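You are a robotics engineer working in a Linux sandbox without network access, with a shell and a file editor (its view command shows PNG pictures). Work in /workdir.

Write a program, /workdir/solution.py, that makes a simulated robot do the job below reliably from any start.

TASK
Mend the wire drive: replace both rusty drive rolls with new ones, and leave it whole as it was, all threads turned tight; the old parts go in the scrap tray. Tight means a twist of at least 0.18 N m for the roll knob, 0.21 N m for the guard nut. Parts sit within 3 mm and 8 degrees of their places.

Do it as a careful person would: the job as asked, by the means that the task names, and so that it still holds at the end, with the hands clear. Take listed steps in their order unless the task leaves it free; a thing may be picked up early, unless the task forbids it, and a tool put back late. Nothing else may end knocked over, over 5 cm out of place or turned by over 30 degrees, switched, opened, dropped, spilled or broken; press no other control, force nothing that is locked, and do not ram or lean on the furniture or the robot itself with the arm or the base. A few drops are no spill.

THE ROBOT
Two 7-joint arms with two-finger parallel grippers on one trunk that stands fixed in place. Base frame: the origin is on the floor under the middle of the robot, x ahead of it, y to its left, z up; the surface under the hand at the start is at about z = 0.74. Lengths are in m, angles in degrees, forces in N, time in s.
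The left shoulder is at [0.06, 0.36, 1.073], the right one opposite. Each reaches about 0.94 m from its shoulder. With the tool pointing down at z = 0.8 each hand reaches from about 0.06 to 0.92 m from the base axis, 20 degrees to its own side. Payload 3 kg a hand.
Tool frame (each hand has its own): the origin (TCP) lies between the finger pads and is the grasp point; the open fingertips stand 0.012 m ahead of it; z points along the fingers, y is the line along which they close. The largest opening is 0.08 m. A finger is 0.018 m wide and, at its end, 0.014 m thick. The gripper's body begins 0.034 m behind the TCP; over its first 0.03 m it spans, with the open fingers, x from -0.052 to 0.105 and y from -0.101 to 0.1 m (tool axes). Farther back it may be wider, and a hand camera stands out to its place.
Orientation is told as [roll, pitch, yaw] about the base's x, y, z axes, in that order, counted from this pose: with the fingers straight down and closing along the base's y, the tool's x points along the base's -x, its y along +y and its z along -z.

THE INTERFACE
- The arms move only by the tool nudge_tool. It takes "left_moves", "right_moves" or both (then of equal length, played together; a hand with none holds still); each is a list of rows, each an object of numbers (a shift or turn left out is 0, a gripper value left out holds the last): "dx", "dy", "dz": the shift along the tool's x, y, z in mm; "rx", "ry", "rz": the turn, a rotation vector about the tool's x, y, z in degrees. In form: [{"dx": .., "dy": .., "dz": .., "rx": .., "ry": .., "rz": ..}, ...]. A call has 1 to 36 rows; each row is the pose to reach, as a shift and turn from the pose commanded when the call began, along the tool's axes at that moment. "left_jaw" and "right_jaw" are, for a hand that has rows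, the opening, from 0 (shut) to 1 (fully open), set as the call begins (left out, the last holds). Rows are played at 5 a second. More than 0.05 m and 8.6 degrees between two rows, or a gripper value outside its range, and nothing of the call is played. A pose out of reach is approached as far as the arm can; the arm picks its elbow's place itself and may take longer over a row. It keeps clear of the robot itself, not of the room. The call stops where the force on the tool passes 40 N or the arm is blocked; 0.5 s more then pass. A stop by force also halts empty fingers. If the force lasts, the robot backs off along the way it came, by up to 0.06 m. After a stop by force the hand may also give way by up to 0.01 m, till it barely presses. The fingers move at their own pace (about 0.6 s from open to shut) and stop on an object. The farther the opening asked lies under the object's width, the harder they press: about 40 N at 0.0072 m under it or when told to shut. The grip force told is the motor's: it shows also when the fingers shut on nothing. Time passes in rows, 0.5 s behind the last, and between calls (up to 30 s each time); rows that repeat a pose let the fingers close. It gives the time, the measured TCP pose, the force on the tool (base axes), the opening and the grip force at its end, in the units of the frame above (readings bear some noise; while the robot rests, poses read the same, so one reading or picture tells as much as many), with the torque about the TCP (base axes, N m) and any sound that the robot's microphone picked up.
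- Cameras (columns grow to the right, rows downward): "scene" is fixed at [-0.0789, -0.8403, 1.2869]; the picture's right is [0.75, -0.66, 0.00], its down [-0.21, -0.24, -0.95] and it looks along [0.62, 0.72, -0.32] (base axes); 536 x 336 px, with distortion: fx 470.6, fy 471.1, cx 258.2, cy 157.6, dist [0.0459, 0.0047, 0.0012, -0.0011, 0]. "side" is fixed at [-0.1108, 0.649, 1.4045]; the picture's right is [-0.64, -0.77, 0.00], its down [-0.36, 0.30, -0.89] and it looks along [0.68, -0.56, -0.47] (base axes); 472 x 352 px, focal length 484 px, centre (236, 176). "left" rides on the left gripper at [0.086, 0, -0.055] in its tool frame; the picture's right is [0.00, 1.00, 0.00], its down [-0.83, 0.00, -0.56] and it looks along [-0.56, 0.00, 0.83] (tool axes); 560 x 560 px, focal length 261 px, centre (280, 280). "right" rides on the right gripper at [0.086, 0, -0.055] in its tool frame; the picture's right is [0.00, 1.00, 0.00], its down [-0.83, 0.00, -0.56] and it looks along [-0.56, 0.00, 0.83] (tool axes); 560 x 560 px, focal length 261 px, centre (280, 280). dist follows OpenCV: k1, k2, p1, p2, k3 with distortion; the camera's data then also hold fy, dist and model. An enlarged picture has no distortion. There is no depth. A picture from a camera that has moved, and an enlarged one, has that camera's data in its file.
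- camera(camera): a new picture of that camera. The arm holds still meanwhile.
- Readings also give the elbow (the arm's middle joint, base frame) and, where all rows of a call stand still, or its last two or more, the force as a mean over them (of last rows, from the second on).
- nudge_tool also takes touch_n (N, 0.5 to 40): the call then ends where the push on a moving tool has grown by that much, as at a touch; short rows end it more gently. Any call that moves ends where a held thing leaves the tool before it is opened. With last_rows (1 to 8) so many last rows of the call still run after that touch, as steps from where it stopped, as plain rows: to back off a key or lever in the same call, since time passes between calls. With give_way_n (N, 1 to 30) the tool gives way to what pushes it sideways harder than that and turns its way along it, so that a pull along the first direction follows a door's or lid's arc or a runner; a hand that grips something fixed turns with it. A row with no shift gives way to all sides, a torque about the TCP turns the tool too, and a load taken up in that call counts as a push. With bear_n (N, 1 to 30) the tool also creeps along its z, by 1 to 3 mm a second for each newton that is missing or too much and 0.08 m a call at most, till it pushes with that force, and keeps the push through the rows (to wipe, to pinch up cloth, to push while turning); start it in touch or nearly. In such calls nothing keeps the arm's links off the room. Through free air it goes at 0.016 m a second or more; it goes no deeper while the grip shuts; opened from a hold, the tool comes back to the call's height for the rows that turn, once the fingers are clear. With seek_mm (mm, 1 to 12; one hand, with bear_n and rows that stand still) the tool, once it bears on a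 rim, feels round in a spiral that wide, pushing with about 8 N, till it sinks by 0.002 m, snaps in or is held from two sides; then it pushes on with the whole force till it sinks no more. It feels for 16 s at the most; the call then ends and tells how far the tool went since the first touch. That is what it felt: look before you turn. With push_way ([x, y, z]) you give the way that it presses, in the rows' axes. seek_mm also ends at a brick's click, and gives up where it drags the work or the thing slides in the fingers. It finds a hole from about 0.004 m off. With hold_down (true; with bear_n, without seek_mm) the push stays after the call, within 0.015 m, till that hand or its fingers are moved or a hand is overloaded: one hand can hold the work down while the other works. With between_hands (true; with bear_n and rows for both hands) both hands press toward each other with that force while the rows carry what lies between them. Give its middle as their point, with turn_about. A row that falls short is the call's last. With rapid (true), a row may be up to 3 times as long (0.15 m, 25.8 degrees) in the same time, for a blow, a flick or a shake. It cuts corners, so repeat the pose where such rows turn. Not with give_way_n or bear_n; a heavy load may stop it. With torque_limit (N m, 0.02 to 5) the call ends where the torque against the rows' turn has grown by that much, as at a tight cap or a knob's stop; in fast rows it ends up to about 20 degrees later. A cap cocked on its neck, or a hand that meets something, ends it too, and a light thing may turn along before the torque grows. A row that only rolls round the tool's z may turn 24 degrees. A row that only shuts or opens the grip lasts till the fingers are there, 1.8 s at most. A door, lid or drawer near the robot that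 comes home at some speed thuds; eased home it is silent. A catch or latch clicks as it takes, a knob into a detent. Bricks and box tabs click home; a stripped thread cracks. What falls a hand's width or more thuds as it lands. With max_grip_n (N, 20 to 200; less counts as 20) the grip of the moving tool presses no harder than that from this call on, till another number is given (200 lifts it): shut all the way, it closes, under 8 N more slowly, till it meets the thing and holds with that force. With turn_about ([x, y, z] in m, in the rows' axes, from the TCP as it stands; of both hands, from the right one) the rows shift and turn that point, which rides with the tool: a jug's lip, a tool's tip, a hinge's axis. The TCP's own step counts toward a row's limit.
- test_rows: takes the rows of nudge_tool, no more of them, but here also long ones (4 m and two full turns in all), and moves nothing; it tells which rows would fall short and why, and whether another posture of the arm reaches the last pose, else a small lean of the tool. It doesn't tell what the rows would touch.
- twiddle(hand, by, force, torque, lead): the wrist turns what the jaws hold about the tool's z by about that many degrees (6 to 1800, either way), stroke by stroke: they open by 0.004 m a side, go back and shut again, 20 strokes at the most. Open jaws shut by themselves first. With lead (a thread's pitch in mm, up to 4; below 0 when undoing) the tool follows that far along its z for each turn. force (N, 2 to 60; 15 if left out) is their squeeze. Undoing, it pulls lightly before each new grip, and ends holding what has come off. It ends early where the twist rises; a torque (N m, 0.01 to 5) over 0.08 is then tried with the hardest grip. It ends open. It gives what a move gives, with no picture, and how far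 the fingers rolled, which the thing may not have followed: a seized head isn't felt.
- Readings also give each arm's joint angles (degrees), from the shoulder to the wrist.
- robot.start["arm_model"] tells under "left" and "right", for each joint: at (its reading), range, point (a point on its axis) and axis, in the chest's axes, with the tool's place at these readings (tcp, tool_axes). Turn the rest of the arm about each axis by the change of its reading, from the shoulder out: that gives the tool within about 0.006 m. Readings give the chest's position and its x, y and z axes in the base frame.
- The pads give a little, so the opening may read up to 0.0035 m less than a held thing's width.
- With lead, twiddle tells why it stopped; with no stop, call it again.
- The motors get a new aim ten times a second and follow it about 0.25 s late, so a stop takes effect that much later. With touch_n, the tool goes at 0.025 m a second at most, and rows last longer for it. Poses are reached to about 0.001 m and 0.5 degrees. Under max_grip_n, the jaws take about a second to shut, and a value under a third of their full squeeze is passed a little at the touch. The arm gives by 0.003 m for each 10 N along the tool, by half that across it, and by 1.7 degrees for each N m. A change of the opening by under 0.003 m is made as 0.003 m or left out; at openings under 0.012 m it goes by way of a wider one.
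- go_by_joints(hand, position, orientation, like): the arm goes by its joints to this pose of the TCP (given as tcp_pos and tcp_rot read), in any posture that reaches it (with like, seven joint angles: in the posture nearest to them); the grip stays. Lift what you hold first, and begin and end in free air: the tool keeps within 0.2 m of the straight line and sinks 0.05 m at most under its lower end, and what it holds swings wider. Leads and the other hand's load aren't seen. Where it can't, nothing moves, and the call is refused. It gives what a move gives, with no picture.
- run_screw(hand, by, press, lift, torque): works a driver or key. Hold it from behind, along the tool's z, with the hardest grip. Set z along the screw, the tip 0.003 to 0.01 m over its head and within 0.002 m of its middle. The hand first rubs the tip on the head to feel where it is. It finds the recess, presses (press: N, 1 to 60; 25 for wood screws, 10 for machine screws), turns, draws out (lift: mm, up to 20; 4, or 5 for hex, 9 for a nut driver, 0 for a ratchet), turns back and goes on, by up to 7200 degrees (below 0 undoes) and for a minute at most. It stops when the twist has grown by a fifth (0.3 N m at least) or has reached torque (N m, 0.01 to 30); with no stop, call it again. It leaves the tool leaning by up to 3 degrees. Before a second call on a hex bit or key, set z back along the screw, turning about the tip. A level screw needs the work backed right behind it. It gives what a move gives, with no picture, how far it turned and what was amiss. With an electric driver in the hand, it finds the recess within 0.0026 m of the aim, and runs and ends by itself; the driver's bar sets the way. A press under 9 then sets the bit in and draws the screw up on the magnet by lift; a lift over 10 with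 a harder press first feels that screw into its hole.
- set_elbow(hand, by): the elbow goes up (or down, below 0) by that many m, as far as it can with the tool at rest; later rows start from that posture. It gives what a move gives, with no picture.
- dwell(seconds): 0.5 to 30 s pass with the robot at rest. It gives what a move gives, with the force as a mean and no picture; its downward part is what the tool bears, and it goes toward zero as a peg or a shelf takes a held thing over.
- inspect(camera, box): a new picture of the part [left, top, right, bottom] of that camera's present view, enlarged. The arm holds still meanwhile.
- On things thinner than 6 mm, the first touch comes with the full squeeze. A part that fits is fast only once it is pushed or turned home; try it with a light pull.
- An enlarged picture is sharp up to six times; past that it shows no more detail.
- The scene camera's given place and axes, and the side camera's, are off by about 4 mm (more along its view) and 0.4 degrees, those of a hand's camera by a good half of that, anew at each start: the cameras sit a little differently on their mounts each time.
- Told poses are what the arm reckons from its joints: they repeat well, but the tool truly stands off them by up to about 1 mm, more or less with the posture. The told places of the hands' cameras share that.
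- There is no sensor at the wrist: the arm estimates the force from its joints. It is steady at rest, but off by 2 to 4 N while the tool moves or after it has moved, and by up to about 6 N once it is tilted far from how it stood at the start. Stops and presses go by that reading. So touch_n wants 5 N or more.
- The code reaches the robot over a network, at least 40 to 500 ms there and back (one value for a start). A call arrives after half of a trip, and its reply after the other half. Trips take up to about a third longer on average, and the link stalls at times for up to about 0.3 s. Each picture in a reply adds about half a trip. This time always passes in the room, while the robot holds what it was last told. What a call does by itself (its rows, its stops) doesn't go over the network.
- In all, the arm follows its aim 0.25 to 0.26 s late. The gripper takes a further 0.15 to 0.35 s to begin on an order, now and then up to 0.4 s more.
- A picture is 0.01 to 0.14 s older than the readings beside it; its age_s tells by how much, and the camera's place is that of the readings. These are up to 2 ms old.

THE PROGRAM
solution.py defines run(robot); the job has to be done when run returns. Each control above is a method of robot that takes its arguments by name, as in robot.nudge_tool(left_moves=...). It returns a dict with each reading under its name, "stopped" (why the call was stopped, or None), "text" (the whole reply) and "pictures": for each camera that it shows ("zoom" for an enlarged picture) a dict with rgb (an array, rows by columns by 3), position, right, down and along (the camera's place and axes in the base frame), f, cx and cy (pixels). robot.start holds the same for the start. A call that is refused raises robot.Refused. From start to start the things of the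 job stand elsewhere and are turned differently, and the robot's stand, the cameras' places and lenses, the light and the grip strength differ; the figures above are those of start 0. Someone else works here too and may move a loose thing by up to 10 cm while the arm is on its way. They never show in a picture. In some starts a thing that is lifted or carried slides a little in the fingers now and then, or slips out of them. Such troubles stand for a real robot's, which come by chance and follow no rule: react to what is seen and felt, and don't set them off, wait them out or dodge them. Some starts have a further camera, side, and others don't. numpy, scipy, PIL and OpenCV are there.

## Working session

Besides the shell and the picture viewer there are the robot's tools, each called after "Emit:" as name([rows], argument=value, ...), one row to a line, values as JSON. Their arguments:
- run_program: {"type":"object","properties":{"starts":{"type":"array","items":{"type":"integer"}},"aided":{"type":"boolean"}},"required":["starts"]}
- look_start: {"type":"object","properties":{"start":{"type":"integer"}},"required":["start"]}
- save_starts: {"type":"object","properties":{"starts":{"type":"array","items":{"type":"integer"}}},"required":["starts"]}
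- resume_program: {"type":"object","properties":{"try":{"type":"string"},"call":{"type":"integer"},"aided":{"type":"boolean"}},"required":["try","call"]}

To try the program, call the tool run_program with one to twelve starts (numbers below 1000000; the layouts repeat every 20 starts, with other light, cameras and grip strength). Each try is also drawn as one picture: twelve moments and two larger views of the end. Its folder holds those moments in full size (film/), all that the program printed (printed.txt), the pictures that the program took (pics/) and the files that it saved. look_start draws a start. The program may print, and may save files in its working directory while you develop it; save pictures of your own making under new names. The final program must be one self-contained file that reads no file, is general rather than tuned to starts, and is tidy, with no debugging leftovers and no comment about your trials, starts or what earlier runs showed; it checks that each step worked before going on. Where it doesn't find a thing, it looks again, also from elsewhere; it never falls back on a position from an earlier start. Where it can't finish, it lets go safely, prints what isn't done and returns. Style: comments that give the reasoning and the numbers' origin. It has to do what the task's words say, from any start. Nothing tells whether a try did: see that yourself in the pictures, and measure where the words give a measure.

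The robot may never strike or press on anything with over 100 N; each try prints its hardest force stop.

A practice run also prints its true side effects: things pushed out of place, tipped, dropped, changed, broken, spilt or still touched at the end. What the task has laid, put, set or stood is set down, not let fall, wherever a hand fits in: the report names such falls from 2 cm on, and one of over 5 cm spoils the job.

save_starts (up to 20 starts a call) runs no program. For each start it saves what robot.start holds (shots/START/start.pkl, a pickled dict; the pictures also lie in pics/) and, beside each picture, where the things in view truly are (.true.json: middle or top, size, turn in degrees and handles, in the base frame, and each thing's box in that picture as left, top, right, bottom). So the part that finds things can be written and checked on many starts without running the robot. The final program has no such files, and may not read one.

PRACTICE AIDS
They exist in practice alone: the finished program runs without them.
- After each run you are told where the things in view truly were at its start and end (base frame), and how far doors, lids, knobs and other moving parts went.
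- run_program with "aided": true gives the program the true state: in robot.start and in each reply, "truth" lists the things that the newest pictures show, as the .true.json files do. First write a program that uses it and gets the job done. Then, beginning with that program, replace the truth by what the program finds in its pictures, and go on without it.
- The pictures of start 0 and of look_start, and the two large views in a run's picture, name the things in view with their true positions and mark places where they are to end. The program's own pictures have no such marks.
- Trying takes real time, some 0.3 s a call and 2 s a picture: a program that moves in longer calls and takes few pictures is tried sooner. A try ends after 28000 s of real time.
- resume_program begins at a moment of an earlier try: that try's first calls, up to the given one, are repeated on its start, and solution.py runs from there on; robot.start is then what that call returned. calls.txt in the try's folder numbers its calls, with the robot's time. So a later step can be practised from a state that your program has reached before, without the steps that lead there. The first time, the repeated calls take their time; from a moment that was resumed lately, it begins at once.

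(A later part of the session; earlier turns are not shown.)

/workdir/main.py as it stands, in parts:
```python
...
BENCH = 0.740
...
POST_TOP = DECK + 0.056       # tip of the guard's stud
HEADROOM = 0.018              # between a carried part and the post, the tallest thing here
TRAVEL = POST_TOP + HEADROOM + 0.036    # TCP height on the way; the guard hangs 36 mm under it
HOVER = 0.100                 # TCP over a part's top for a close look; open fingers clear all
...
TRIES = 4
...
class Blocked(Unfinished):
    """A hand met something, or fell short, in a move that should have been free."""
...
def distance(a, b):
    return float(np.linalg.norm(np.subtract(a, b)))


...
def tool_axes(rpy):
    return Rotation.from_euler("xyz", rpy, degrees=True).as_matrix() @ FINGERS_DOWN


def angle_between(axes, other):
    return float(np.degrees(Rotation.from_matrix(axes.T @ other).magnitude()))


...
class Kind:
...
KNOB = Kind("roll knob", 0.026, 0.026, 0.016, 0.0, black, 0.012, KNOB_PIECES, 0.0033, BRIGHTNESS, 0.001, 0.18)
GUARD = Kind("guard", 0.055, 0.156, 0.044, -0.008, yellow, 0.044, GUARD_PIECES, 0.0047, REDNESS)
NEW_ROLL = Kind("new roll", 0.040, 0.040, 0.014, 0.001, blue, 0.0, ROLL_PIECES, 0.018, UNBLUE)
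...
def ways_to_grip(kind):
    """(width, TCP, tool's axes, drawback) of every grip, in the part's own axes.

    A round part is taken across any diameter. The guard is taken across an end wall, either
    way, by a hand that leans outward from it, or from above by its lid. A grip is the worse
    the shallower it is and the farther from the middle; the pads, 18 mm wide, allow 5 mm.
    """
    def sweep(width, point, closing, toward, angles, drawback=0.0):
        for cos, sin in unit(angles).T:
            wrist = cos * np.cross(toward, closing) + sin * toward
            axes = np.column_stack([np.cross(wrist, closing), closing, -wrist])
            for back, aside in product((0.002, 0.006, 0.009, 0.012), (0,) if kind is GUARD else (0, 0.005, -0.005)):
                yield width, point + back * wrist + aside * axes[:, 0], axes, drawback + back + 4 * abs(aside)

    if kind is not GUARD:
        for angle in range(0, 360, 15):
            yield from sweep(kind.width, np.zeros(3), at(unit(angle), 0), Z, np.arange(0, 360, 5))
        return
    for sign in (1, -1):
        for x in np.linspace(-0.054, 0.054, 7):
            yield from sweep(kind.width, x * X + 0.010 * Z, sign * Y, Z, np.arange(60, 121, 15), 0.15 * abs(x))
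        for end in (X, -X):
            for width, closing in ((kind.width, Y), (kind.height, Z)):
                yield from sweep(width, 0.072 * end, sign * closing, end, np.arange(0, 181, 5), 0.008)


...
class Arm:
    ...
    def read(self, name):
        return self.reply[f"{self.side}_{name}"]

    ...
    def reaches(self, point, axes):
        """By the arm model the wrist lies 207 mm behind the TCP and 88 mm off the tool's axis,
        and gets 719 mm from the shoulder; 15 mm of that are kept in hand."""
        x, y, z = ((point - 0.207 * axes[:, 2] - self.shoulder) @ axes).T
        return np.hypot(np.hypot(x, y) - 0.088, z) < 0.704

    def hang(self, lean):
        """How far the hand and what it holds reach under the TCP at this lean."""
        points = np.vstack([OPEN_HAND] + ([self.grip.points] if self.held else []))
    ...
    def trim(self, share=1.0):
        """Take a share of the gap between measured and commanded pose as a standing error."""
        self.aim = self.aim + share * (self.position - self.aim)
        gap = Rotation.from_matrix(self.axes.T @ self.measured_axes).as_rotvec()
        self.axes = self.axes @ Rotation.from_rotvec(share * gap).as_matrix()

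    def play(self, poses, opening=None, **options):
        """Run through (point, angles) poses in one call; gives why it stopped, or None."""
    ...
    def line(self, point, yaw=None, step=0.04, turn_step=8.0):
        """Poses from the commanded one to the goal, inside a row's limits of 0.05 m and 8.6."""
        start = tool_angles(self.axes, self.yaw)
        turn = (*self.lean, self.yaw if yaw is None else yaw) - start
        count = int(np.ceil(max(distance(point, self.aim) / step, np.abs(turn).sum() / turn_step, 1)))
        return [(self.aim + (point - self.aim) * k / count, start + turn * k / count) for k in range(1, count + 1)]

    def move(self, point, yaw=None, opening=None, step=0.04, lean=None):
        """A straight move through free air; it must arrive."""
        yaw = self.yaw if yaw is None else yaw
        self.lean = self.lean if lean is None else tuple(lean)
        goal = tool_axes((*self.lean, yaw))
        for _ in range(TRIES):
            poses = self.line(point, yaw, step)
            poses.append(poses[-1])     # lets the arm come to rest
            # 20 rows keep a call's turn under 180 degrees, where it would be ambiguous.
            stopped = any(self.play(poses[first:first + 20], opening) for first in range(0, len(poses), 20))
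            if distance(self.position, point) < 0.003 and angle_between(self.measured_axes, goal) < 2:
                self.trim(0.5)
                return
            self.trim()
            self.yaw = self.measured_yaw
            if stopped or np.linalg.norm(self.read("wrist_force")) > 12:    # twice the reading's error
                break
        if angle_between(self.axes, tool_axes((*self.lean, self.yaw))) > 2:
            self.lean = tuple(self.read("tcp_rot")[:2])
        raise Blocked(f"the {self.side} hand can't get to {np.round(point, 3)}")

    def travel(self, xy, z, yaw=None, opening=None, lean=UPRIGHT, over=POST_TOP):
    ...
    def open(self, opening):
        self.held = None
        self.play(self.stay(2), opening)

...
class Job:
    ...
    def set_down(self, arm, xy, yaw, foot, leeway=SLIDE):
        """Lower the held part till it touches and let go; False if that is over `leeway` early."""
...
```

```bash
cd /workdir && sed -n 860,1250p main.py
```

```text
            yaw = self.cross_yaw(arm)
            if not self.measure(arm, nut, yaw):
                raise Unfinished("the guard nut was not seen from close by")
            along = guard_direction(arm.look(at(nut.xy, nut.foot), 0.09), nut.xy, nut.foot)
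            if along is None:
                raise Unfinished("the guard was not seen from close by")
            self.along = nearest_turn(along, 180, 90)
            if abs(self.cross_yaw(arm) - yaw) < 8:
                break
        self.post = Stud("post", nut.xy, nut.foot, arm, nut)
        self.guard = Part(GUARD, nut.xy, DECK, self.along, loose=False)

        for name, sign in (("left shaft", 1), ("right shaft", -1)):
            xy = nut.xy + sign * SHAFT_OFFSET * unit(self.along)
            knob = Part(KNOB, xy, ROLL_SEAT + OLD_ROLL.height, loose=False)
            self.shafts.append(Stud(name, xy, knob.foot, self.nearest_arm(xy), knob))
            self.old_rolls.append(Part(OLD_ROLL, xy, ROLL_SEAT, loose=False))
        self.parts += [nut, self.guard, *self.old_rolls, *(shaft.fastener for shaft in self.shafts)]

    def nearest_arm(self, xy):
        return min(self.arms, key=lambda arm: arm.stretch(xy))

    def arm_for(self, source, goal):
        """The arm that brings a thing to the goal: if possible one that reaches the source too."""
        able = [arm for arm in self.arms if arm.stretch(source) < REACH and arm.stretch(goal) < EASY_REACH]
        return min(able or self.arms, key=lambda arm: arm.stretch(goal))

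    def cross_yaw(self, arm):
        """The yaw at which the fingers close across the drive, clear of the post."""
        return nearest_turn(self.along, 180, -90 * arm.sign)

    def use(self, arm):
        """Give the bench to one arm; the other waits out at its own side."""
        if self.active is not arm:
            for other in self.arms:
                if other is not arm:
                    self.rest(other)
            self.active = arm

    def rest(self, arm):
        arm.rise(TRAVEL + 0.02)
        arm.move(np.array([0.36, 0.58 * arm.sign, BENCH + 0.33]), 0.0)

    def sight(self, arm, part, yaw, hover=HOVER):
        """Hover over where a part should be; its middle and the picture, or None."""
        kind = part.kind
        self.use(arm)
        arm.travel(part.xy, part.top + hover, yaw, FULL_OPENING if kind is GUARD else kind.width + 0.016)
        picture = arm.look(at(part.xy, part.top), 0.09 if kind is GUARD else 0.042)
        if kind.mark:
            xy = fit_circle(picture, part.xy, part.top, kind.mark, kind.shade, 0.018)
        else:
            found = spot_parts(picture, kind, part.xy, 0.045, part.foot, None)
            xy = min(found, key=lambda xy: distance(xy, part.xy), default=None)
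        return None if xy is None else (xy, picture)

    def measure(self, arm, part, yaw):
        """Update a part's place from a close look; tells whether it was there."""
        if arm.camera_shift is None and part.kind.mark and not self.calibrate(arm, part, yaw):
            return False
        seen = self.sight(arm, part, yaw)
        if seen is None:
            return False
        part.xy, picture = seen
        if part.kind is NEW_ROLL:
            part.direction = square_direction(picture, part.xy, part.top)
        elif part.kind is GUARD:
            direction = guard_direction(picture, part.xy, part.top)
            if direction is None:
                return False
            part.direction = nearest_turn(direction, 180, part.direction)
        return True

    def calibrate(self, arm, part, yaw):
        """The camera sits a few mm off its told place. The level part of that error turns with
        the hand while the part doesn't, and the upright part shows more in a flatter view;
        so looks at one part under three yaws and from two heights give all three numbers."""
        middle = np.clip(yaw, arm.yaws[0] + 85, arm.yaws[1] - 85)
        equations, places = [], []
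        for view, hover in ((middle - 85, HOVER), (middle + 85, HOVER), (yaw, HOVER), (yaw, 0.035)):
            seen = self.sight(arm, part, view, hover)
            if seen is None:
                return False
            part.xy, lens = seen[0], seen[1]["position"]
            slant = (part.xy - lens[:2]) / (lens[2] - part.top)
            equations.append(np.column_stack([np.eye(2), -turned(np.eye(2), view).T, -slant]))
            places.append(part.xy)
        equations, places = np.vstack(equations), np.concatenate(places)
        fit = np.linalg.lstsq(equations, places, rcond=None)[0]
        if np.abs(equations @ fit - places).max() > 0.0015:     # it was moved meanwhile
            return False
        part.xy, arm.camera_shift = fit[:2], fit[2:]
        return True

    def in_tray(self, xy):
        return bool((np.abs(turned(xy - self.tray, -self.tray_direction)) < np.array(TRAY_SIZE) / 2).all())

    def viewer(self, xy):
        return min((arm for arm in self.arms if arm.camera_shift is not None), key=lambda arm: arm.stretch(xy))

    def study(self, part, xy):
        """Look at a place from four sides; the pose of the part if it lies there, else None."""
        kind, half = part.kind, 0.045 + part.kind.length / 2
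        twins = [other for other in self.parts if other.kind is kind and other is not part]
        for _ in range(2):      # again if the part lies far out in the pictures
            arm, pictures = self.viewer(xy), []
            self.use(arm)
            yaws = np.linspace(arm.yaws[0] + 10, arm.yaws[1] - 10, 4)
            for yaw in yaws if arm.yaw < yaws.mean() else yaws[::-1]:
                # 60 mm short of the place it is in the picture's middle; the guard may stand on end.
                arm.travel(arm.within_reach(xy - 0.06 * unit(yaw), EASY_REACH),
                           max(TRAVEL, BENCH + kind.length + 0.035), yaw, FULL_OPENING)
                pictures.append(arm.look(at(xy, BENCH + 0.035), half + 0.015))
            pose = fit_pose(pictures, kind, xy, half, twins)
            if not pose or self.room(part)(pose[0] + kind.solid @ pose[1].T - 0.01 * Z) > 0.005:
                return None     # what would hang in the air is a chance likeness
            if distance(pose[0][:2], xy) < 0.05:
                return pose
            xy = pose[0][:2]
        return None

    def locate(self, part):
        """The pose of a part, looked for where it was last, then near by, then all over the bench."""
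        last, kind = part.xy, part.kind
        pose = self.study(part, last)
        seen = [other.xy for other in self.parts if other.kind is kind]
        places = [last, last + (-0.1, 0.1), last + (-0.1, -0.1)]
        places += [np.array([x, y]) for y in (0.0, 0.25, -0.25) for x in (0.5, 0.7)]
        for place in places:
            if pose:
                break
            arm = self.nearest_arm(place)
            self.use(arm)
            arm.travel(arm.within_reach(place, 0.75), BENCH + 0.25, 0.0, FULL_OPENING)
            plan = Plan(arm.look(), place, BENCH + kind.height / 2, 0.3, 0.001)
            patches = [xy for xy, length, width, _ in plan.blobs(kind.colour(plan.rgb), 0.0)
                       if 0.6 * kind.width < length < 1.3 * kind.length + 0.015 and width > 0.4 * kind.height
                       and self.ground.on_bench(xy)]
            # Only a close look tells the part from a shadow, a drawing or another job's part.
            for xy in sorted(patches, key=lambda xy: distance(xy, last)):
                if not pose and distance(xy, place) < 0.25 and all(distance(xy, other) > 0.03 for other in seen):
                    seen.append(xy)
                    pose = self.study(part, xy)
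        if not pose:
            raise Unfinished(f"the {kind.name} is not to be found")
        return pose

    # ------------------------------------------------------------ room

    def room(self, without):
        """The clearance function for the bench with the tray, the drive and all parts but one."""
        ground = self.ground
        tops = ground.tops.copy()
        ground.paint(tops, self.tray, self.tray_direction, rectangle(*TRAY_SIZE), TRAY_RIM)
        ground.paint(tops, self.tray, self.tray_direction, rectangle(*np.subtract(TRAY_SIZE, 0.010)), TRAY_FLOOR)
        drive = [(block(along, across, (0, 0), 1), top) for along, across, top in DRIVE_BOXES]
        drive += [(drum(radius, 0) + at(middle, 0), top) for middle, radius, top in DRIVE_DRUMS]
        shapes = [(self.post.xy, self.along, points, top) for points, top in drive]
        shapes += [(part.xy, part.direction, part.kind.solid, part.top) for part in self.parts if part is not without]
        for shape in sorted(shapes, key=lambda shape: shape[3]):
            ground.paint(tops, *shape)
        return ground.clearance(tops)

    def grip_yaw(self, arm, part):
        """The yaw with most room for the hand, or None if it has none. A new roll is taken
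        square to its hole where that has room."""
        kind, room = part.kind, self.room(part)
        hand = hand_points(kind.width, kind.width + 0.016)
        if kind is GUARD:
            yaws = [nearest_turn(part.direction, 180, -90 * arm.sign)]
        else:
            yaws = np.arange(nearest_turn(part.direction, 10, arm.yaws[0] + 5), arm.yaws[1], 10)
        gaps = {yaw: room(at(part.xy, part.top + kind.grip) + hand @ tool_axes((0, 0, yaw)).T) for yaw in yaws}

        def merit(yaw):
            skew = abs(nearest_turn(yaw - part.direction, 90)) if kind is NEW_ROLL else 0
            return 1000 * min(gaps[yaw], 0.015) - 0.1 * skew - 0.005 * abs(yaw - self.cross_yaw(arm))
        return max((yaw for yaw in yaws if gaps[yaw] > 0.002), key=merit, default=None)

    def at_hand(self, part):
        """Whether a hand that points straight down gets at an upright part."""
        arm = self.nearest_arm(part.xy)
        return arm.stretch(part.xy) < REACH and self.grip_yaw(arm, part) is not None

    def free_spot(self, arm, other=None):
        """The nearest bare place (and a yaw) for the held part, in reach of `other` too."""
        grip, room = arm.grip, self.room(arm.held)
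        spots = np.mgrid[0.38:0.80:0.01, -0.45:0.45:0.01].reshape(2, -1).T
        spots = spots[np.all([a.stretch(spots) < EASY_REACH - 0.02 for a in (arm, other or arm)], axis=0)]
        places = np.insert(spots, 2, BENCH + arm.hang(grip.lean), axis=1)
        way = np.linalg.norm(spots - arm.aim[:2], axis=1)
        if arm.held.lost:       # the next grip may have to lean
            way += 4 * np.maximum(arm.stretch(spots) - LEANING_REACH, 0)
        best = (-np.inf,)
        # Turned by under 90 degrees, the guard is later taken and put back the same way round.
        for turn in (0, 45, -45, 80 * arm.sign) if grip.lean == UPRIGHT else (0, 40, -40):
            yaw = self.cross_yaw(arm) + turn
            axes = tool_axes((*grip.lean, yaw))
            hand = room(places[:, None] + hand_points(grip.width, grip.width + 0.025) @ axes.T)
            bare = room((places[:, None] + grip.points @ axes.T) * (1, 1, 0) + (BENCH + 0.002) * Z)
            # 45 mm of bare bench leaves room for the fingers at this part and at its neighbours.
            merit = 20 * np.minimum(hand, 0.02) + 10 * np.minimum(bare, 0.045) - 0.5 * way - 0.001 * abs(turn)
            merit[(hand < 0.006) | (bare < 0.012) | ~arm.reaches(places, axes)] = -np.inf
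            best = max(best, (merit.max(), tuple(spots[merit.argmax()]), yaw))
        if best[0] == -np.inf:
            raise Unfinished(f"there is no bare place for the {arm.held.kind.name}")
        return np.array(best[1]), best[2]

    # ------------------------------------------------------------ taking and setting down

    def sits_straight(self, arm):
        """Whether the held part is still where it was gripped; also reads a new roll's turn.

        The camera sees it at a low angle, so sinking shifts its mark as sliding does, and
        a tilt of a few degrees spoils the circle.
        """
        kind, picture = arm.held.kind, arm.look_at_held()
        xy = fit_circle(picture, np.zeros(2), -kind.grip, kind.mark, kind.shade, 0.009)
        if xy is None or np.linalg.norm(xy) > 0.0035:
            return False
        if kind is NEW_ROLL:
            self.gripped_turn = square_direction(picture, xy, -kind.grip)
        return True

    def close_on(self, arm, part, yaw, opening):
        """Come down round a part and shut the fingers; tells whether they hold it."""
        self.use(arm)
        arm.travel(part.xy, np.clip(arm.aim[2], part.top + 0.05, max(TRAVEL, part.top + HOVER)), yaw, opening)
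        # Feel the way from over the tallest loose thing, in case one has been moved here.
        arm.move(at(part.xy, max(part.top + 0.02, BENCH + GUARD.height + 0.016)))
        if not arm.lower(part.top + part.kind.grip, 10):
            arm.shut()
            if arm.grips(part.kind.width):
                return True
            arm.open(opening)
        arm.rise(part.top)
        return False

    def pick_up(self, arm, part):
        """Take a loose part from wherever it is now, with the other arm's help if need be."""
        kind = part.kind
        if self.active.held:
            self.set_aside(self.active)     # a fresh grip puts it straight again
        for _ in range(2 * TRIES):
            taker = arm if arm.stretch(part.xy) < REACH else self.nearest_arm(part.xy)
            expected, yaw = part.xy, self.grip_yaw(taker, part)
            if yaw is None or taker.stretch(part.xy) > REACH or not self.measure(taker, part, yaw):
                self.recover(part)
            yaw = self.grip_yaw(taker, part)
            # If it has moved, look again: the camera is calibrated for a look from straight above.
            if (distance(part.xy, expected) > 0.012 or yaw is None
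                    or not self.close_on(taker, part, yaw, kind.width + 0.016)):
                continue
            taker.take(part)
            self.gripped_turn = part.direction - taker.measured_yaw
            taker.move(at(taker.aim, part.top + 0.03), step=0.02)
            if taker is arm:
                return
            self.set_aside(taker, arm)
        raise Unfinished(f"the {kind.name} could not be picked up")

    def set_down(self, arm, xy, yaw, foot, leeway=SLIDE):
        """Lower the held part till it touches and let go; False if that is over `leeway` early."""
        part, grip = arm.held, arm.grip
        z = foot + arm.hang(grip.lean)
        # Feel the way down from over the tallest loose thing, in case one has been moved here.
        arm.travel(xy, z + GUARD.height + 0.004, yaw, lean=grip.lean)
        arm.lower(z - 0.008, 6)     # a part that has slid up in the fingers touches late
        if arm.position[2] > z + leeway:
            arm.move(at(arm.aim, z + GUARD.height + 0.01), step=0.02)
            return False
        points = arm.position + grip.points @ arm.measured_axes.T
        part.xy, part.foot = (points.min(0) + points.max(0))[:2] / 2, foot
        part.direction = arm.measured_yaw + self.gripped_turn
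        arm.open(grip.width + (0.020 if part.kind is GUARD else 0.010))
        arm.rise(max(points[:, 2].max(), TRAY_RIM))
        return True

    def set_aside(self, arm, other=None):
        """Lay the held part on the bench, where the `other` arm reaches it too."""
        kind = arm.held.kind
        # If it touches early at one bare place after another, it has tipped in the fingers.
        for leeway in (SLIDE, SLIDE, 2 * SLIDE, 3 * SLIDE):
            xy, yaw = self.free_spot(arm, other)
            if self.set_down(arm, xy, yaw, BENCH, leeway):
                return
            self.ground.paint(self.ground.tops, xy, yaw, kind.solid, BENCH + GUARD.height)
        raise Unfinished(f"the {kind.name} could not be set down")

    # ------------------------------------------------------------ when a part falls

    def plan_grip(self, part, middle, axes):
        """The arm, the hand's pose and the grip that bring a part nearest to upright, if any."""
        kind, room, solid = part.kind, self.room(part), part.kind.solid
        hands = {width: hand_points(width, width + 0.014) for width in (kind.width, kind.height)}
        best = (-300,)      # a grip that is worth less has failed twice, or has no room
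        for width, point, own_axes, drawback in ways_to_grip(kind):
            position, tool = middle + axes @ point, axes @ own_axes
            if tool[2, 2] > -0.45 or abs(tool[2, 1]) > 0.65:    # leans over 63, or 40 sideways
                continue
            # The map may be 2 mm wrong, and the hand goes by feel; but room comes first.
            gap = 1000 * room(position + hands[width] @ tool.T)
            if gap < -2:
                continue
            points = (solid - point) @ own_axes
            merit, pitch = best_rest(kind, points, own_axes)
            merit += 2 * min(gap, 8) - 250 * (gap < 2) - 1000 * drawback - 20 * abs(tool[2, 1]) - 40 * tool[2, 2]
            merit -= 150 * sum(distance(position, place) < 0.03 and angle_between(tool, failed) < 25
                               for place, failed in part.failed_grips)
            for arm in self.arms:
                angles = tool_angles(tool, np.mean(arm.yaws))
                total = merit - 10 * arm.stretch(position[:2])
                if total > best[0] and arm.yaws[0] < angles[2] < arm.yaws[1] and arm.reaches(position, tool):
                    best = total, arm, position, angles, Grip(width, points, (0.0, pitch))
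        return best[1:]

    def drag(self, part, middle, axes):
        """Press shut fingers on a part that lies too close to a wall, and draw it 40 mm away."""
        arm, room = self.nearest_arm(middle[:2]), self.room(part)
        solid = middle + part.kind.solid @ axes.T
        top = solid[:, 2].max()
        way = max(np.insert(0.04 * unit(np.arange(0, 360, 15)).T, 2, 0, axis=1),
                  key=lambda way: sum(room(solid + share * way + 0.003 * Z) for share in (0.25, 0.5, 1)))
        path = at(middle, top + 0.012) + np.outer((0, 0.5, 1), way)[:, None]
        gap, yaw = max((room(path + hand_points(0.0, 0.0) @ tool_axes((0, 0, yaw)).T).min(), yaw)
                       for yaw in np.arange(arm.yaws[0] + 5, arm.yaws[1], 10))
        if gap < 0.002 or arm.stretch(middle[:2]) > REACH:
            raise Unfinished(f"the {part.kind.name} lies where no hand gets at it")
        self.use(arm)
        arm.travel(middle[:2], top + 0.04, yaw, 0.0, over=max(top, POST_TOP))
        if arm.lower(top - 0.01, 6):
            arm.play(arm.stay(3) + arm.line(arm.aim + way, step=0.004), bear_n=5)
        arm.rise(top)

    def fetch(self, part, middle, axes):
        """Take a part however it lies, and set it on bare bench, nearer to upright."""
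        plan = self.plan_grip(part, middle, axes)
        if not plan:
            return self.drag(part, middle, axes)
        arm, position, angles, grip = plan
        lean, tool = tuple(angles[:2]), tool_axes(angles)
        top = (middle + part.kind.solid @ axes.T)[:, 2].max()
        # Straight down, but the last stretch along the pads' faces, so that they pass the part.
        way = Z - tool[2, 1] * tool[:, 1]
        near = position + way * (min(top - position[2], 0.03) + 0.02) / way[2]
        self.use(arm)
        over = max(top, POST_TOP)
        arm.travel(near[:2], over + HEADROOM + arm.hang(lean), angles[2], grip.width + 0.014, lean, over)
        if not arm.feel(near, 10):
            arm.feel(position, 10)
        if distance(arm.position, position) < 0.004:
            arm.shut()
            if arm.grips(grip.width):
                arm.take(part, grip)
                if not arm.feel(arm.aim + 0.025 * Z, 15):   # it might be caught
                    self.set_aside(arm)
                    return
            arm.open(grip.width + 0.014)
        part.failed_grips.append((position, tool))
        arm.rise(over)

    def recover(self, part):
        """Find a part that isn't where it was, and see that it stands upright and at hand."""
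        kind, part.lost = part.kind, True
        for _ in range(2 * TRIES):
            if self.active.held:
                self.set_aside(self.active)
            middle, axes = self.locate(part)
            part.xy, part.foot = middle[:2], middle[2] + kind.crown - kind.height
            part.direction = np.degrees(np.arctan2(axes[1, 0], axes[0, 0]))
            upright = axes[2, 2] > 0.95         # within 18 degrees, which the fit may be off
            stud = next((stud for stud in (self.post, *self.shafts) if stud.fastener is part), None)
            floor = TRAY_FLOOR if kind is OLD_ROLL and self.in_tray(part.xy) else BENCH
            if upright and stud and distance(part.xy, stud.xy) < 0.003:     # the thread may have caught
                part.xy = stud.xy
                self.unscrew(stud)
                continue
            if upright and abs(part.foot - floor) < 0.0035:
                part.foot = floor
                # The guard is moved as well if it may have come down over other parts.
                plan = (middle + kind.solid @ axes.T) * (1, 1, 0) + (BENCH + 0.002) * Z
                if self.at_hand(part) and (kind is not GUARD or self.room(part)(plan) > 0.02):
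                    part.lost = False
                    return
            self.fetch(part, middle, axes)
        raise Unfinished(f"the {kind.name} could not be put right")

    def persist(self, part, step):
        """Run a step that carries a part, and again whenever the part falls or isn't got home."""
        blocks = 0
        for _ in range(3 * TRIES):
```

```bash
cd /workdir && sed -n 1250,1603p main.py; cat dev/footer.py
```

```text
        for _ in range(3 * TRIES):
            try:
                if part.lost:
                    self.recover(part)
                if step():
                    return
            except (Dropped, Blocked) as trouble:
                blocks += isinstance(trouble, Blocked)
                if blocks == 3:
                    raise
                print(f"Trying again, for {trouble}.")
                arm = self.active
                if isinstance(trouble, Dropped):
                    arm.held, part.xy, part.loose, part.lost = None, arm.position[:2], True, True
                arm.rise(POST_TOP)
        raise Unfinished(f"the {part.kind.name} could not be put in its place")

    # ------------------------------------------------------------ threads

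    def stroke_ends(self, stud):
        """Yaws at which an undoing stroke begins and ends. On a knob the fingers would
        meet the post beyond 60 degrees from across the drive; the nut stands free."""
        sweep = 60 if stud.fastener.kind is KNOB else 80
        middle = self.cross_yaw(stud.arm)
        return max(middle - sweep, stud.arm.yaws[0]), min(middle + sweep, stud.arm.yaws[1])

    def swing_back(self, stud, z, yaw):
        """Open by 4 mm a side and roll back for a new grip (a rolling row may turn 24)."""
        arm, point = stud.arm, at(stud.xy, z)
        arm.held = None
        wait = [(point, (0, 0, arm.yaw))] * 2
        count = int(np.ceil(abs(yaw - arm.yaw) / 21))
        roll = [(point, (0, 0, angle)) for angle in np.linspace(arm.yaw, yaw, count + 1)[1:]]
        if arm.play(wait + roll, stud.fastener.kind.width + 0.008):
            raise Blocked(f"the fingers met something at the {stud.name}")
        arm.trim(0.4)

    def lifts_off(self, arm, z):
        """Pull 5 mm above z. On its thread the part stays and the arm gives, with about 15 N."""
        arm.play(arm.line(at(arm.aim, z + 0.005)) * 2)
        return arm.position[2] > z + 0.003

    def unscrew(self, stud):
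        """Turn the nut or knob off its stud and lift it away."""
        arm, part = stud.arm, stud.fastener
        kind = part.kind
        begin, end = self.stroke_ends(stud)
        lead = kind.pitch * (end - begin) / 360
        z = part.top + kind.grip
        if not self.close_on(arm, part, begin, kind.width + 0.010):
            raise Blocked(f"the {kind.name} on the {stud.name} could not be gripped")
        stud.xy, turns, part.lost = part.xy, 0.0, True
        # Twice the thread's length leaves room for slipping pads.
        while turns < 2 * THREAD_TURNS:
            first = None
            if turns < 0.8:
                arm.shut()
                first = arm.position[:2], arm.measured_yaw
            # The stroke ends in a light pull, which lifts the part once it is free.
            poses = arm.line(at(stud.xy, z + lead + 0.003), end, turn_step=21)
            arm.play(arm.stay(2) + poses, 0.0, max_grip_n=GRIP)
            if not arm.grips(kind.width):
                raise Dropped(f"the {kind.name} on the {stud.name} is no longer in the fingers")
            turns += (end - begin) / 360
            z += lead
            if arm.position[2] > z + 0.0015 and self.lifts_off(arm, z + 0.002):
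                break
            if first:
                # The gripped part pulls the hand onto its axis along the closing line;
                # two such lines cross on the axis, in the arm's own reckoning.
                ways = np.array([unit(first[1] + 90), unit(arm.measured_yaw + 90)])
                if abs(np.linalg.det(ways)) > 0.5:
                    stud.xy = np.linalg.solve(ways, [ways[0] @ first[0], ways[1] @ arm.position[:2]])
            self.swing_back(stud, z, begin)
        else:
            raise Unfinished(f"the {kind.name} does not come off the {stud.name}")
        arm.take(part)
        print(f"The {kind.name} came off the {stud.name} after {turns:.1f} turns.")

    def thread_on(self, stud):
        """Set the held nut or knob on its stud and run it down; tells whether it is home."""
        arm, part = stud.arm, stud.fastener
        kind = part.kind
        end, begin = self.stroke_ends(stud)
        lead = kind.pitch * (begin - end) / 360
        seated = stud.seat + kind.height + kind.grip
        z = seated + THREAD_TURNS * kind.pitch
        if not self.slide_on(arm, stud.xy, begin, z):
            return False
        z = arm.position[2]
        arm.play(arm.line(at(stud.xy, z - lead - 0.001), end, turn_step=15))
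        z -= lead
        if self.lifts_off(arm, z):
            arm.move(at(arm.aim, TRAVEL), step=0.02)
            return False
        turns, part.xy, part.lost = (begin - end) / 360, stud.xy, True
        while turns < 2 * THREAD_TURNS:
            self.swing_back(stud, z, begin)
            z = max(z - lead, seated)
            # Near the seat go slowly: a stop comes 0.25 s late, and there the twist grows by
            # 0.015 N m a degree. Limits under 0.3 N m would trip on the reading's noise.
            near = turns + (begin - end) / 360 > THREAD_TURNS - 0.2
            poses = arm.line(at(stud.xy, z - 0.0005), end, turn_step=8 if near else 21)
            stopped = arm.play(arm.stay(2) + poses, 0.0, max_grip_n=GRIP,
                               torque_limit=0.3 if near else 0.45)
            turns += (begin - arm.measured_yaw) / 360
            if (stopped or turns > THREAD_TURNS + 0.2) and self.tighten(stud, z):
                break
        else:
            raise Unfinished(f"the {kind.name} on the {stud.name} does not get tight")
        part.foot, part.loose, part.lost = stud.seat, False, False
        if turns < THREAD_TURNS - 1:
            print(f"The {kind.name} binds after only {turns:.1f} turns; starting it again.")
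            part.foot = z - kind.grip - kind.height
            self.unscrew(stud)
            return False
        arm.rise(part.top)
        return True

    def tighten(self, stud, z):
        """Turn on in small steps till the measured twist is enough; False if it isn't."""
        arm, kind = stud.arm, stud.fastener.kind
        end, begin = self.stroke_ends(stud)
        point = at(stud.xy, z)
        self.swing_back(stud, z, begin)
        # The reading's offset depends on the way the joints last turned: take it turning on.
        arm.play(arm.line(point, begin - 6))
        rest = arm.read("wrist_torque")[2]
        arm.shut()
        # One reading scatters by 0.08 N m, so the twist is the mean of four, and the aim
        # lies 0.2 N m over the task's figure. If the pads slip first, half that margin will do.
        readings, twist = [], 0.0
        while arm.yaw - 3 > end and twist < kind.tight + 0.2:
            arm.play(arm.line(point, arm.yaw - 3))
            readings.append(arm.read("wrist_torque")[2] - rest)
            twist = max(twist, sum(readings[-4:]) / 4)
            if len(readings) == 6 and twist < 0.08:     # it still runs free
                break
        arm.open(kind.width + 0.008)
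        if twist < kind.tight + 0.1:
            return False
        print(f"The {kind.name} on the {stud.name} is tight: {twist:.2f} N m.")
        return True

    # ------------------------------------------------------------ fitting

    def slide_on(self, arm, xy, yaw, z):
        """Lower the held part over a stud till the TCP is at z; tells whether it got there."""
        # The stud's tip stands at most 23 mm over the foot of a part that is in its place.
        reach_in = 0.003 if arm.held.kind.pitch else 0.023 if arm.held.kind is NEW_ROLL else 0.015
        arm.travel(xy, z + reach_in + 0.012, yaw)
        # If two fresh grips look no better, the light is the likelier cause: go on by feel.
        if not self.sits_straight(arm) and arm.held.fresh_grips < 2:
            print(f"The {arm.held.kind.name} does not look straight in the fingers; taking a fresh grip.")
            arm.held.fresh_grips += 1
            return False
        if arm.held.kind is NEW_ROLL:       # the shafts' flats are square to the drive
            yaw = nearest_turn(self.along - self.gripped_turn, 90, yaw)
        above = at(xy, z + reach_in + 0.003)
        arm.move(above, yaw, step=0.005)
        arm.settle(above)
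        arm.lower(z - 0.005)
        if arm.position[2] > z + 0.0018:        # it stands on the rim: feel for the hole
            arm.play(arm.stay(2), bear_n=8, seek_mm=3)
            if arm.position[2] > z + 0.0018:
                arm.lower(z - 0.005)
        if abs(arm.position[2] - z) < 0.0025:
            return True
        arm.move(at(arm.aim, z + reach_in + 0.012), step=0.005)
        return False

    def fit_part(self, arm, part, stud, yaw, foot):
        """Put the held roll or guard over a stud and let go of it."""
        kind = part.kind
        if not self.slide_on(arm, stud.xy, yaw, foot + kind.height + kind.grip):
            return False
        arm.open(kind.width + (0.020 if kind is GUARD else 0.008))
        part.xy, part.foot, part.loose = stud.xy, foot, False
        arm.rise(part.top)
        return True

    def lift_off(self, arm, part, stud):
        """Take hold of a roll or the guard where it sits on its stud."""
        part.xy = stud.xy
        if not self.close_on(arm, part, self.cross_yaw(arm), part.kind.width + 0.012):
            raise Blocked(f"the {part.kind.name} on the {stud.name} could not be gripped")
        arm.take(part)
        self.gripped_turn = 0.0

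    def view_tray(self, arm):
        """Update the tray's place from above it; gives the middles of the rolls in it."""
        self.use(arm)
        for height in (0.03, 0.03, 0.15, 0.15):
            expected = self.tray
            arm.travel(arm.within_reach(expected, EASY_REACH), TRAVEL + height, self.cross_yaw(arm))
            picture = arm.look()
            trays = spot_trays(picture, expected, 0.3)
            if trays:
                self.tray, self.tray_direction = min(trays, key=lambda tray: distance(tray[0], expected))
                if distance(self.tray, expected) < 0.02:
                    return [xy for xy in spot_parts(picture, OLD_ROLL, self.tray, 0.1, TRAY_FLOOR, None)
                            if self.in_tray(xy)]
        raise Unfinished("the scrap tray is not to be found")

    def lay_in_tray(self, arm):
        """Lay the held roll in the tray, beside any that is there; tells whether it lies there."""
        roll = arm.held
        there = self.view_tray(arm)
        others = [other for other in self.old_rolls if other is not roll and other.foot == TRAY_FLOOR]
        for other, xy in zip(others, there):
            other.xy = xy
        # The floor measures 126 by 106 mm; a roll keeps 7 mm from the walls.
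        places = self.tray + turned(np.mgrid[-0.036:0.037:0.006, -0.026:0.027:0.0065].reshape(2, -1).T,
                                    self.tray_direction)
        gaps = np.min([np.linalg.norm(places - other.xy, axis=1) for other in others] + [np.ones(len(places))], 0)
        hand, room = hand_points(OLD_ROLL.width, OLD_ROLL.width + 0.010), self.room(roll)
        points = np.insert(places, 2, TRAY_FLOOR + arm.hang(UPRIGHT), axis=1)[:, None]
        best = (-np.inf,)
        for yaw in np.arange(nearest_turn(self.tray_direction, 10, arm.yaws[0] + 5), arm.yaws[1], 10):
            merit = (10 * np.minimum(gaps, 0.048) + np.minimum(room(points + hand @ tool_axes((0, 0, yaw)).T), 0.008)
                     - 0.02 * arm.stretch(places) - 1e-5 * abs(yaw - arm.yaw) - (arm.stretch(places) > REACH))
            best = max(best, (merit.max(), tuple(places[merit.argmax()]), yaw))
        if best[0] < 0 or not self.set_down(arm, np.array(best[1]), best[2], TRAY_FLOOR):
            return False
        if len(self.view_tray(arm)) > len(there):
            return True
        return self.in_tray(self.locate(roll)[0][:2])

    # ------------------------------------------------------------ the steps

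    def take_off(self, part, stud):
        """Take a nut, a knob or the guard off its stud and set it on the bench."""
        def step():
            if part is self.guard and not part.loose:
                self.lift_off(stud.arm, part, stud)
            elif not part.loose:
                if not self.measure(stud.arm, part, self.cross_yaw(stud.arm)):
                    return False
                self.unscrew(stud)
            if self.active.held:
                self.set_aside(self.active)
            return True
        self.persist(part, step)

    def scrap_roll(self, shaft, roll):
        def step():
            arm = self.arm_for(roll.xy, self.tray)
            if not roll.loose:
                self.lift_off(arm if arm.stretch(shaft.xy) < REACH else shaft.arm, roll, shaft)
            if self.active.held and self.active is not arm:
                self.set_aside(self.active, arm)
            if not arm.held:
                self.pick_up(arm, roll)
            return self.lay_in_tray(arm)
        try:
            self.persist(roll, step)
        except Unfinished:      # if it has fallen into the tray and can't be got at, it may stay
            if self.active.held or not self.in_tray(self.locate(roll)[0][:2]):
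                raise
        roll.loose = False

    def check_tray(self):
        """Someone else works here too, so see at the end that both rusty rolls are still scrapped."""
        there = self.view_tray(self.nearest_arm(self.tray))
        if len(there) >= len(self.old_rolls):
            return
        for shaft, roll in zip(self.shafts, self.old_rolls):
            if all(distance(roll.xy, xy) > 0.015 for xy in there) and not self.in_tray(self.locate(roll)[0][:2]):
                roll.loose = roll.lost = True
                self.scrap_roll(shaft, roll)

    def fit_roll(self, shaft):
        # The nearest roll, unless the other one spares passing a roll from arm to arm.
        def passes(roll, shaft):
            return int(self.arm_for(roll.xy, shaft.xy).stretch(roll.xy) > REACH)

        def cost(roll):
            others = [(r, s) for r in self.new_rolls if r.loose and r is not roll
                      for s in self.shafts if s is not shaft]
            return passes(roll, shaft) + sum(passes(*other) for other in others) + distance(roll.xy, shaft.xy)
        roll = min((roll for roll in self.new_rolls if roll.loose), key=cost)

        def step():
            arm = self.arm_for(roll.xy, shaft.xy)
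            self.pick_up(arm, roll)
            yaw = nearest_turn(self.along - self.gripped_turn, 90, self.cross_yaw(arm))
            return self.fit_part(arm, roll, shaft, yaw, ROLL_SEAT)
        self.persist(roll, step)

    def fit_guard(self):
        arm = self.post.arm

        def step():
            self.pick_up(arm, self.guard)
            if not self.fit_part(arm, self.guard, self.post, self.cross_yaw(arm), DECK):
                return False
            self.guard.direction = self.along
            return True
        self.persist(self.guard, step)

    def fit_fastener(self, stud):
        def step():
            self.pick_up(stud.arm, stud.fastener)
            return self.thread_on(stud)
        self.persist(stud.fastener, step)

    def steps(self):
        """(what, how) in order: the leaflet backward, then forward."""
        steps = [("take off the guard nut", lambda: self.take_off(self.post.fastener, self.post)),
                 ("take off the guard", lambda: self.take_off(self.guard, self.post))]
        for i, name in enumerate(("left", "right")):
            steps.append((f"take off the {name} knob",
                          lambda i=i: self.take_off(self.shafts[i].fastener, self.shafts[i])))
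            steps.append((f"scrap the {name} rusty roll",
                          lambda i=i: self.scrap_roll(self.shafts[i], self.old_rolls[i])))
        for i, name in ((1, "right"), (0, "left")):
            steps.append((f"fit the {name} new roll", lambda i=i: self.fit_roll(self.shafts[i])))
        for i, name in enumerate(("left", "right")):
            steps.append((f"screw on the {name} knob", lambda i=i: self.fit_fastener(self.shafts[i])))
        return [("find the parts", self.survey), *steps, ("put back the guard", self.fit_guard),
                ("screw on the guard nut", lambda: self.fit_fastener(self.post)),
                ("check the scrap tray", self.check_tray)]

    def stand_clear(self):
        """Set down whatever is still held and take both hands away."""
        for arm in self.arms:
            try:
                if arm.held:
                    self.set_aside(arm)
            except (Unfinished, self.robot.Refused) as trouble:
                print(f"The {arm.side} hand could not set its part down: {trouble}")
            try:
                if arm.held:
                    arm.lower(BENCH, 6)
                if arm.read("grasp_force") > 5:
                    arm.open(arm.read("opening") + 0.008)
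                arm.held = None
                self.rest(arm)
            except (Unfinished, self.robot.Refused) as trouble:
                print(f"The {arm.side} hand could not draw back: {trouble}")


def run(robot):
    job = Job(robot)
    steps = job.steps()
    try:
        while steps:
            steps[0][1]()
            print("Done:", steps.pop(0)[0])
    except (Unfinished, robot.Refused) as trouble:
        print(f"Stopped: {trouble}.")
        print("Not done:", "; ".join(what for what, _ in steps))
    finally:
        job.stand_clear()


# ---- development only
_run=run
class _Proxy:
    def __init__(s,robot):
        s._r=robot; s.start=robot.start; s.Refused=robot.Refused; s.n=0; s.f=open('log.txt','w'); s.t={}
        if 'left' not in s.start.get('pictures',{}) or 'right' not in s.start['pictures']:
            s.start=dict(robot.dwell(seconds=0.5)); s.start['pictures']={c:robot.camera(camera=c)['pictures'][c] for c in('left','right')}
    def __getattr__(s,name):
        fn=getattr(s._r,name)
        def call(**k):
            import inspect as I
            r=fn(**k); s.n+=1; s.last=r
            h='left' if ('left_moves' in k or k.get('camera')=='left') else 'right' if ('right_moves' in k or k.get('camera')=='right') else s.h
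            s.h=h
            who='/'.join(f.function for f in I.stack()[1:5][::-1] if f.function not in('play','<lambda>'))
            o={a:(round(b,3) if isinstance(b,float) else b) for a,b in k.items() if 'moves' not in a and a not in('camera','max_grip_n','seconds')}
            ex=[l for l in r['text'].split('\n') if not any(l.startswith(w) for w in ['left','right','chest','clock','stopped']) and 'times;' not in l]
            tr=''
            cur={}
            for t in r.get('truth',[]):
                if 'centre' in t and any(w in t['name'] for w in ['roll','guard','scrap']):
                    key=(t['name'],tuple(t['centre']),t['yaw'],t['tilt']); cur[key]=1
                    if key not in s.t: tr+=' <%s %s y%.0f t%s>'%(t['name'].replace(' drive','').replace(' ','_'),','.join('%.0f'%(1000*v) for v in t['centre']),t['yaw'],t['tilt'])
            s.t.update(cur)
            if 'clock' not in r:
                s.f.write('%d %s %s %s%s\n'%(s.n,h[0].upper(),who,name,tr)); s.f.flush(); return r
            s.f.write('%d %.0fs %s %s %s p%s r%s F%s Tz%.2f o%.1f/%.0f %s %s%s\n'%(s.n,r['clock'],h[0].upper(),who,o or '',','.join('%.1f'%(1000*v) for v in r[h+'_tcp_pos']),','.join('%.1f'%v for v in r[h+'_tcp_rot']),','.join('%.0f'%v for v in r[h+'_wrist_force']),r[h+'_wrist_torque'][2],1000*r[h+'_opening'],r[h+'_grasp_force'],('STOP['+r['stopped'][:400].replace('the commanded pose','cp').replace('the force on the tool changed by as much as was asked; cp now lies on the row\'s line, as far along as the tool got','touch')+']') if r['stopped'] else '',ex or '',tr)); s.f.flush()
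            return r
        return call
def run(robot):
    global print
    import builtins,time
    p=_Proxy(robot); t0=time.time()
    def print(*a):
        p.f.write('## '+' '.join(map(str,a))+'\n'); p.f.flush()
        if not str(a[0]).startswith(('Done','readings','turn','in_hand','fit','plan')) and 'came off' not in str(a[0]): builtins.print(*a)
    oc=Job.calibrate
    def cal(s,arm,part,yaw):
        r=oc(s,arm,part,yaw); p.f.write('## calib %s %s %s %s\n'%(arm.side,r,arm.camera_shift,part.xy)); return r
    Job.calibrate=cal
    om=Job.measure
    def me(s,arm,part,yaw):
        r=om(s,arm,part,yaw); p.f.write('## measure %s %s %s dir %.1f\n'%(part.kind.name,r,np.round(part.xy*1000,1),part.direction)); return r
    Job.measure=me
    ou=Job.unscrew
    def un(s,stud):
        r=ou(s,stud); p.f.write('## felt axis %s along %.2f\n'%(np.round(stud.xy*1000,1),s.along)); return r
    Job.unscrew=un
    op=Job.plan_grip
    def pg(s,part,middle,axes):
        r=op(s,part,middle,axes); p.f.write('## plan %s\n'%(((r[0].side,np.round(r[1]*1000),np.round(r[2]),r[3].lean) if r else None),)); return r
    Job.plan_grip=pg
    os_=Job.study
    def st(s,part,xy):
        r=os_(s,part,xy); p.f.write('## fit %s at %s: %s\n'%(part.kind.name,np.round(xy*1000),r and (np.round(r[0]*1000),np.round(r[1][:,2],2)))); return r
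    Job.study=st
    try: _run(p)
    finally:
        Job.calibrate=oc; Job.measure=om; Job.unscrew=ou; Job.plan_grip=op; Job.study=os_
        builtins.print('real',round(time.time()-t0))
```

```bash
cd /workdir && cp main.py dev/main_v4.py && python - <<'EOF'
s=open('main.py').read()
def rep(a,b):
    global s
    assert s.count(a)==1,(s.count(a),a)
    s=s.replace(a,b)
rep('TRAVEL = POST_TOP + HEADROOM + 0.036    # TCP height on the way; the guard hangs 36 mm under it',
    'TRAVEL = POST_TOP + HEADROOM + 0.039    # TCP height on the way; the guard hangs 39 mm under it')
rep('GUARD = Kind("guard", 0.055, 0.156, 0.044, -0.008, yellow',
    '# The fingertips end on the lid\'s 18 mm skirt, so that they can\'t hook under it.\nGUARD = Kind("guard", 0.055, 0.156, 0.044, -0.005, yellow')
rep('x * X + 0.010 * Z, sign * Y','x * X + 0.015 * Z, sign * Y')
rep('''        """By the arm model the wrist lies 207 mm behind the TCP and 88 mm off the tool's axis,
        and gets 719 mm from the shoulder; 15 mm of that are kept in hand."""
        x, y, z = ((point - 0.207 * axes[:, 2] - self.shoulder) @ axes).T
        return np.hypot(np.hypot(x, y) - 0.088, z) < 0.704
''','''        """By the arm model the wrist lies 207 mm behind the TCP and 88 mm off the tool's axis,
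        and gets 719 mm from the shoulder; 15 mm of that are kept in hand. It goes no more than
        0.15 m past the robot's middle, which keeps the forearm away from the trunk."""
        wrist = point - 0.207 * axes[:, 2]
        x, y, z = ((wrist - self.shoulder) @ axes).T
        return (np.hypot(np.hypot(x, y) - 0.088, z) < 0.704) & (self.sign * wrist[..., 1] > -0.15)
''')
rep('''    def move(self, point, yaw=None, opening=None, step=0.04, lean=None):
        """A straight move through free air; it must arrive."""
        yaw = self.yaw if yaw is None else yaw
        self.lean = self.lean if lean is None else tuple(lean)
        goal = tool_axes((*self.lean, yaw))
        for _ in range(TRIES):
            poses = self.line(point, yaw, step)
            poses.append(poses[-1])     # lets the arm come to rest
            # 20 rows keep a call's turn under 180 degrees, where it would be ambiguous.
            stopped = any(self.play(poses[first:first + 20], opening) for first in range(0, len(poses), 20))
            if distance(self.position, point) < 0.003 and angle_between(self.measured_axes, goal) < 2:
                self.trim(0.5)
                return
            self.trim()
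            self.yaw = self.measured_yaw
            if stopped or np.linalg.norm(self.read("wrist_force")) > 12:    # twice the reading's error
                break
        if angle_between(self.axes, tool_axes((*self.lean, self.yaw))) > 2:
            self.lean = tuple(self.read("tcp_rot")[:2])
        raise Blocked(f"the {self.side} hand can't get to {np.round(point, 3)}")
''','''    def follow(self, point, yaw, opening, step):
        """Play a line in calls of 20 rows, which turn by under 180 degrees (more would be
        ambiguous); tells whether one was stopped."""
        poses = self.line(point, yaw, step)
        poses.append(poses[-1])     # lets the arm come to rest
        return any(self.play(poses[first:first + 20], opening) for first in range(0, len(poses), 20))

    def move(self, point, yaw=None, opening=None, step=0.04, lean=None):
        """A straight move through free air; it arrives, or goes back the way it came."""
        start, start_yaw, start_lean = self.aim, self.yaw, self.lean
        yaw = self.yaw if yaw is None else yaw
        self.lean = self.lean if lean is None else tuple(lean)
        goal = tool_axes((*self.lean, yaw))
        for _ in range(TRIES):
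            stopped = self.follow(point, yaw, opening, step)
            if distance(self.position, point) < 0.003 and angle_between(self.measured_axes, goal) < 2:
                self.trim(0.5)
                return
            self.trim()
            self.yaw = self.measured_yaw
            if stopped or np.linalg.norm(self.read("wrist_force")) > 12:    # twice the reading's error
                break
        self.lean = start_lean
        self.follow(start, start_yaw, None, step)
        raise Blocked(f"the {self.side} hand can't get to {np.round(point, 3)}")
''')
rep('''            if self.set_down(arm, xy, yaw, BENCH, leeway):
                return
            self.ground.paint''','''            try:
                if self.set_down(arm, xy, yaw, BENCH, leeway):
                    return
            except Blocked:
                if not arm.held:    # else it was the way to this place, and another may do
                    raise
            self.ground.paint''')
open('main.py','w').write(s)
EOF
python dev/unused.py main.py; awk 'length>120' main.py; python -c "import ast;ast.parse(open('main.py').read())"; cp main.py solution.py; diff dev/main_v4.py main.py | head -120
```

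```text
unused def run
28c28
< TRAVEL = POST_TOP + HEADROOM + 0.036    # TCP height on the way; the guard hangs 36 mm under it
---
> TRAVEL = POST_TOP + HEADROOM + 0.039    # TCP height on the way; the guard hangs 39 mm under it
337c337,338
< GUARD = Kind("guard", 0.055, 0.156, 0.044, -0.008, yellow, 0.044, GUARD_PIECES, 0.0047, REDNESS)
---
> # The fingertips end on the lid's 18 mm skirt, so that they can't hook under it.
> GUARD = Kind("guard", 0.055, 0.156, 0.044, -0.005, yellow, 0.044, GUARD_PIECES, 0.0047, REDNESS)
519c520
<             yield from sweep(kind.width, x * X + 0.010 * Z, sign * Y, Z, np.arange(60, 121, 15), 0.15 * abs(x))
---
>             yield from sweep(kind.width, x * X + 0.015 * Z, sign * Y, Z, np.arange(60, 121, 15), 0.15 * abs(x))
589,591c590,594
<         and gets 719 mm from the shoulder; 15 mm of that are kept in hand."""
<         x, y, z = ((point - 0.207 * axes[:, 2] - self.shoulder) @ axes).T
<         return np.hypot(np.hypot(x, y) - 0.088, z) < 0.704
---
>         and gets 719 mm from the shoulder; 15 mm of that are kept in hand. It goes no more than
>         0.15 m past the robot's middle, which keeps the forearm away from the trunk."""
>         wrist = point - 0.207 * axes[:, 2]
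>         x, y, z = ((wrist - self.shoulder) @ axes).T
>         return (np.hypot(np.hypot(x, y) - 0.088, z) < 0.704) & (self.sign * wrist[..., 1] > -0.15)
638a642,648
>     def follow(self, point, yaw, opening, step):
>         """Play a line in calls of 20 rows, which turn by under 180 degrees (more would be
>         ambiguous); tells whether one was stopped."""
>         poses = self.line(point, yaw, step)
>         poses.append(poses[-1])     # lets the arm come to rest
>         return any(self.play(poses[first:first + 20], opening) for first in range(0, len(poses), 20))
> 
640c650,651
<         """A straight move through free air; it must arrive."""
---
>         """A straight move through free air; it arrives, or goes back the way it came."""
>         start, start_yaw, start_lean = self.aim, self.yaw, self.lean
645,648c656
<             poses = self.line(point, yaw, step)
<             poses.append(poses[-1])     # lets the arm come to rest
<             # 20 rows keep a call's turn under 180 degrees, where it would be ambiguous.
<             stopped = any(self.play(poses[first:first + 20], opening) for first in range(0, len(poses), 20))
---
>             stopped = self.follow(point, yaw, opening, step)
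656,657c664,665
<         if angle_between(self.axes, tool_axes((*self.lean, self.yaw))) > 2:
<             self.lean = tuple(self.read("tcp_rot")[:2])
---
>         self.lean = start_lean
>         self.follow(start, start_yaw, None, step)
1144,1145c1152,1157
<             if self.set_down(arm, xy, yaw, BENCH, leeway):
<                 return
---
>             try:
>                 if self.set_down(arm, xy, yaw, BENCH, leeway):
>                     return
>             except Blocked:
>                 if not arm.held:    # else it was the way to this place, and another may do
>                     raise
```

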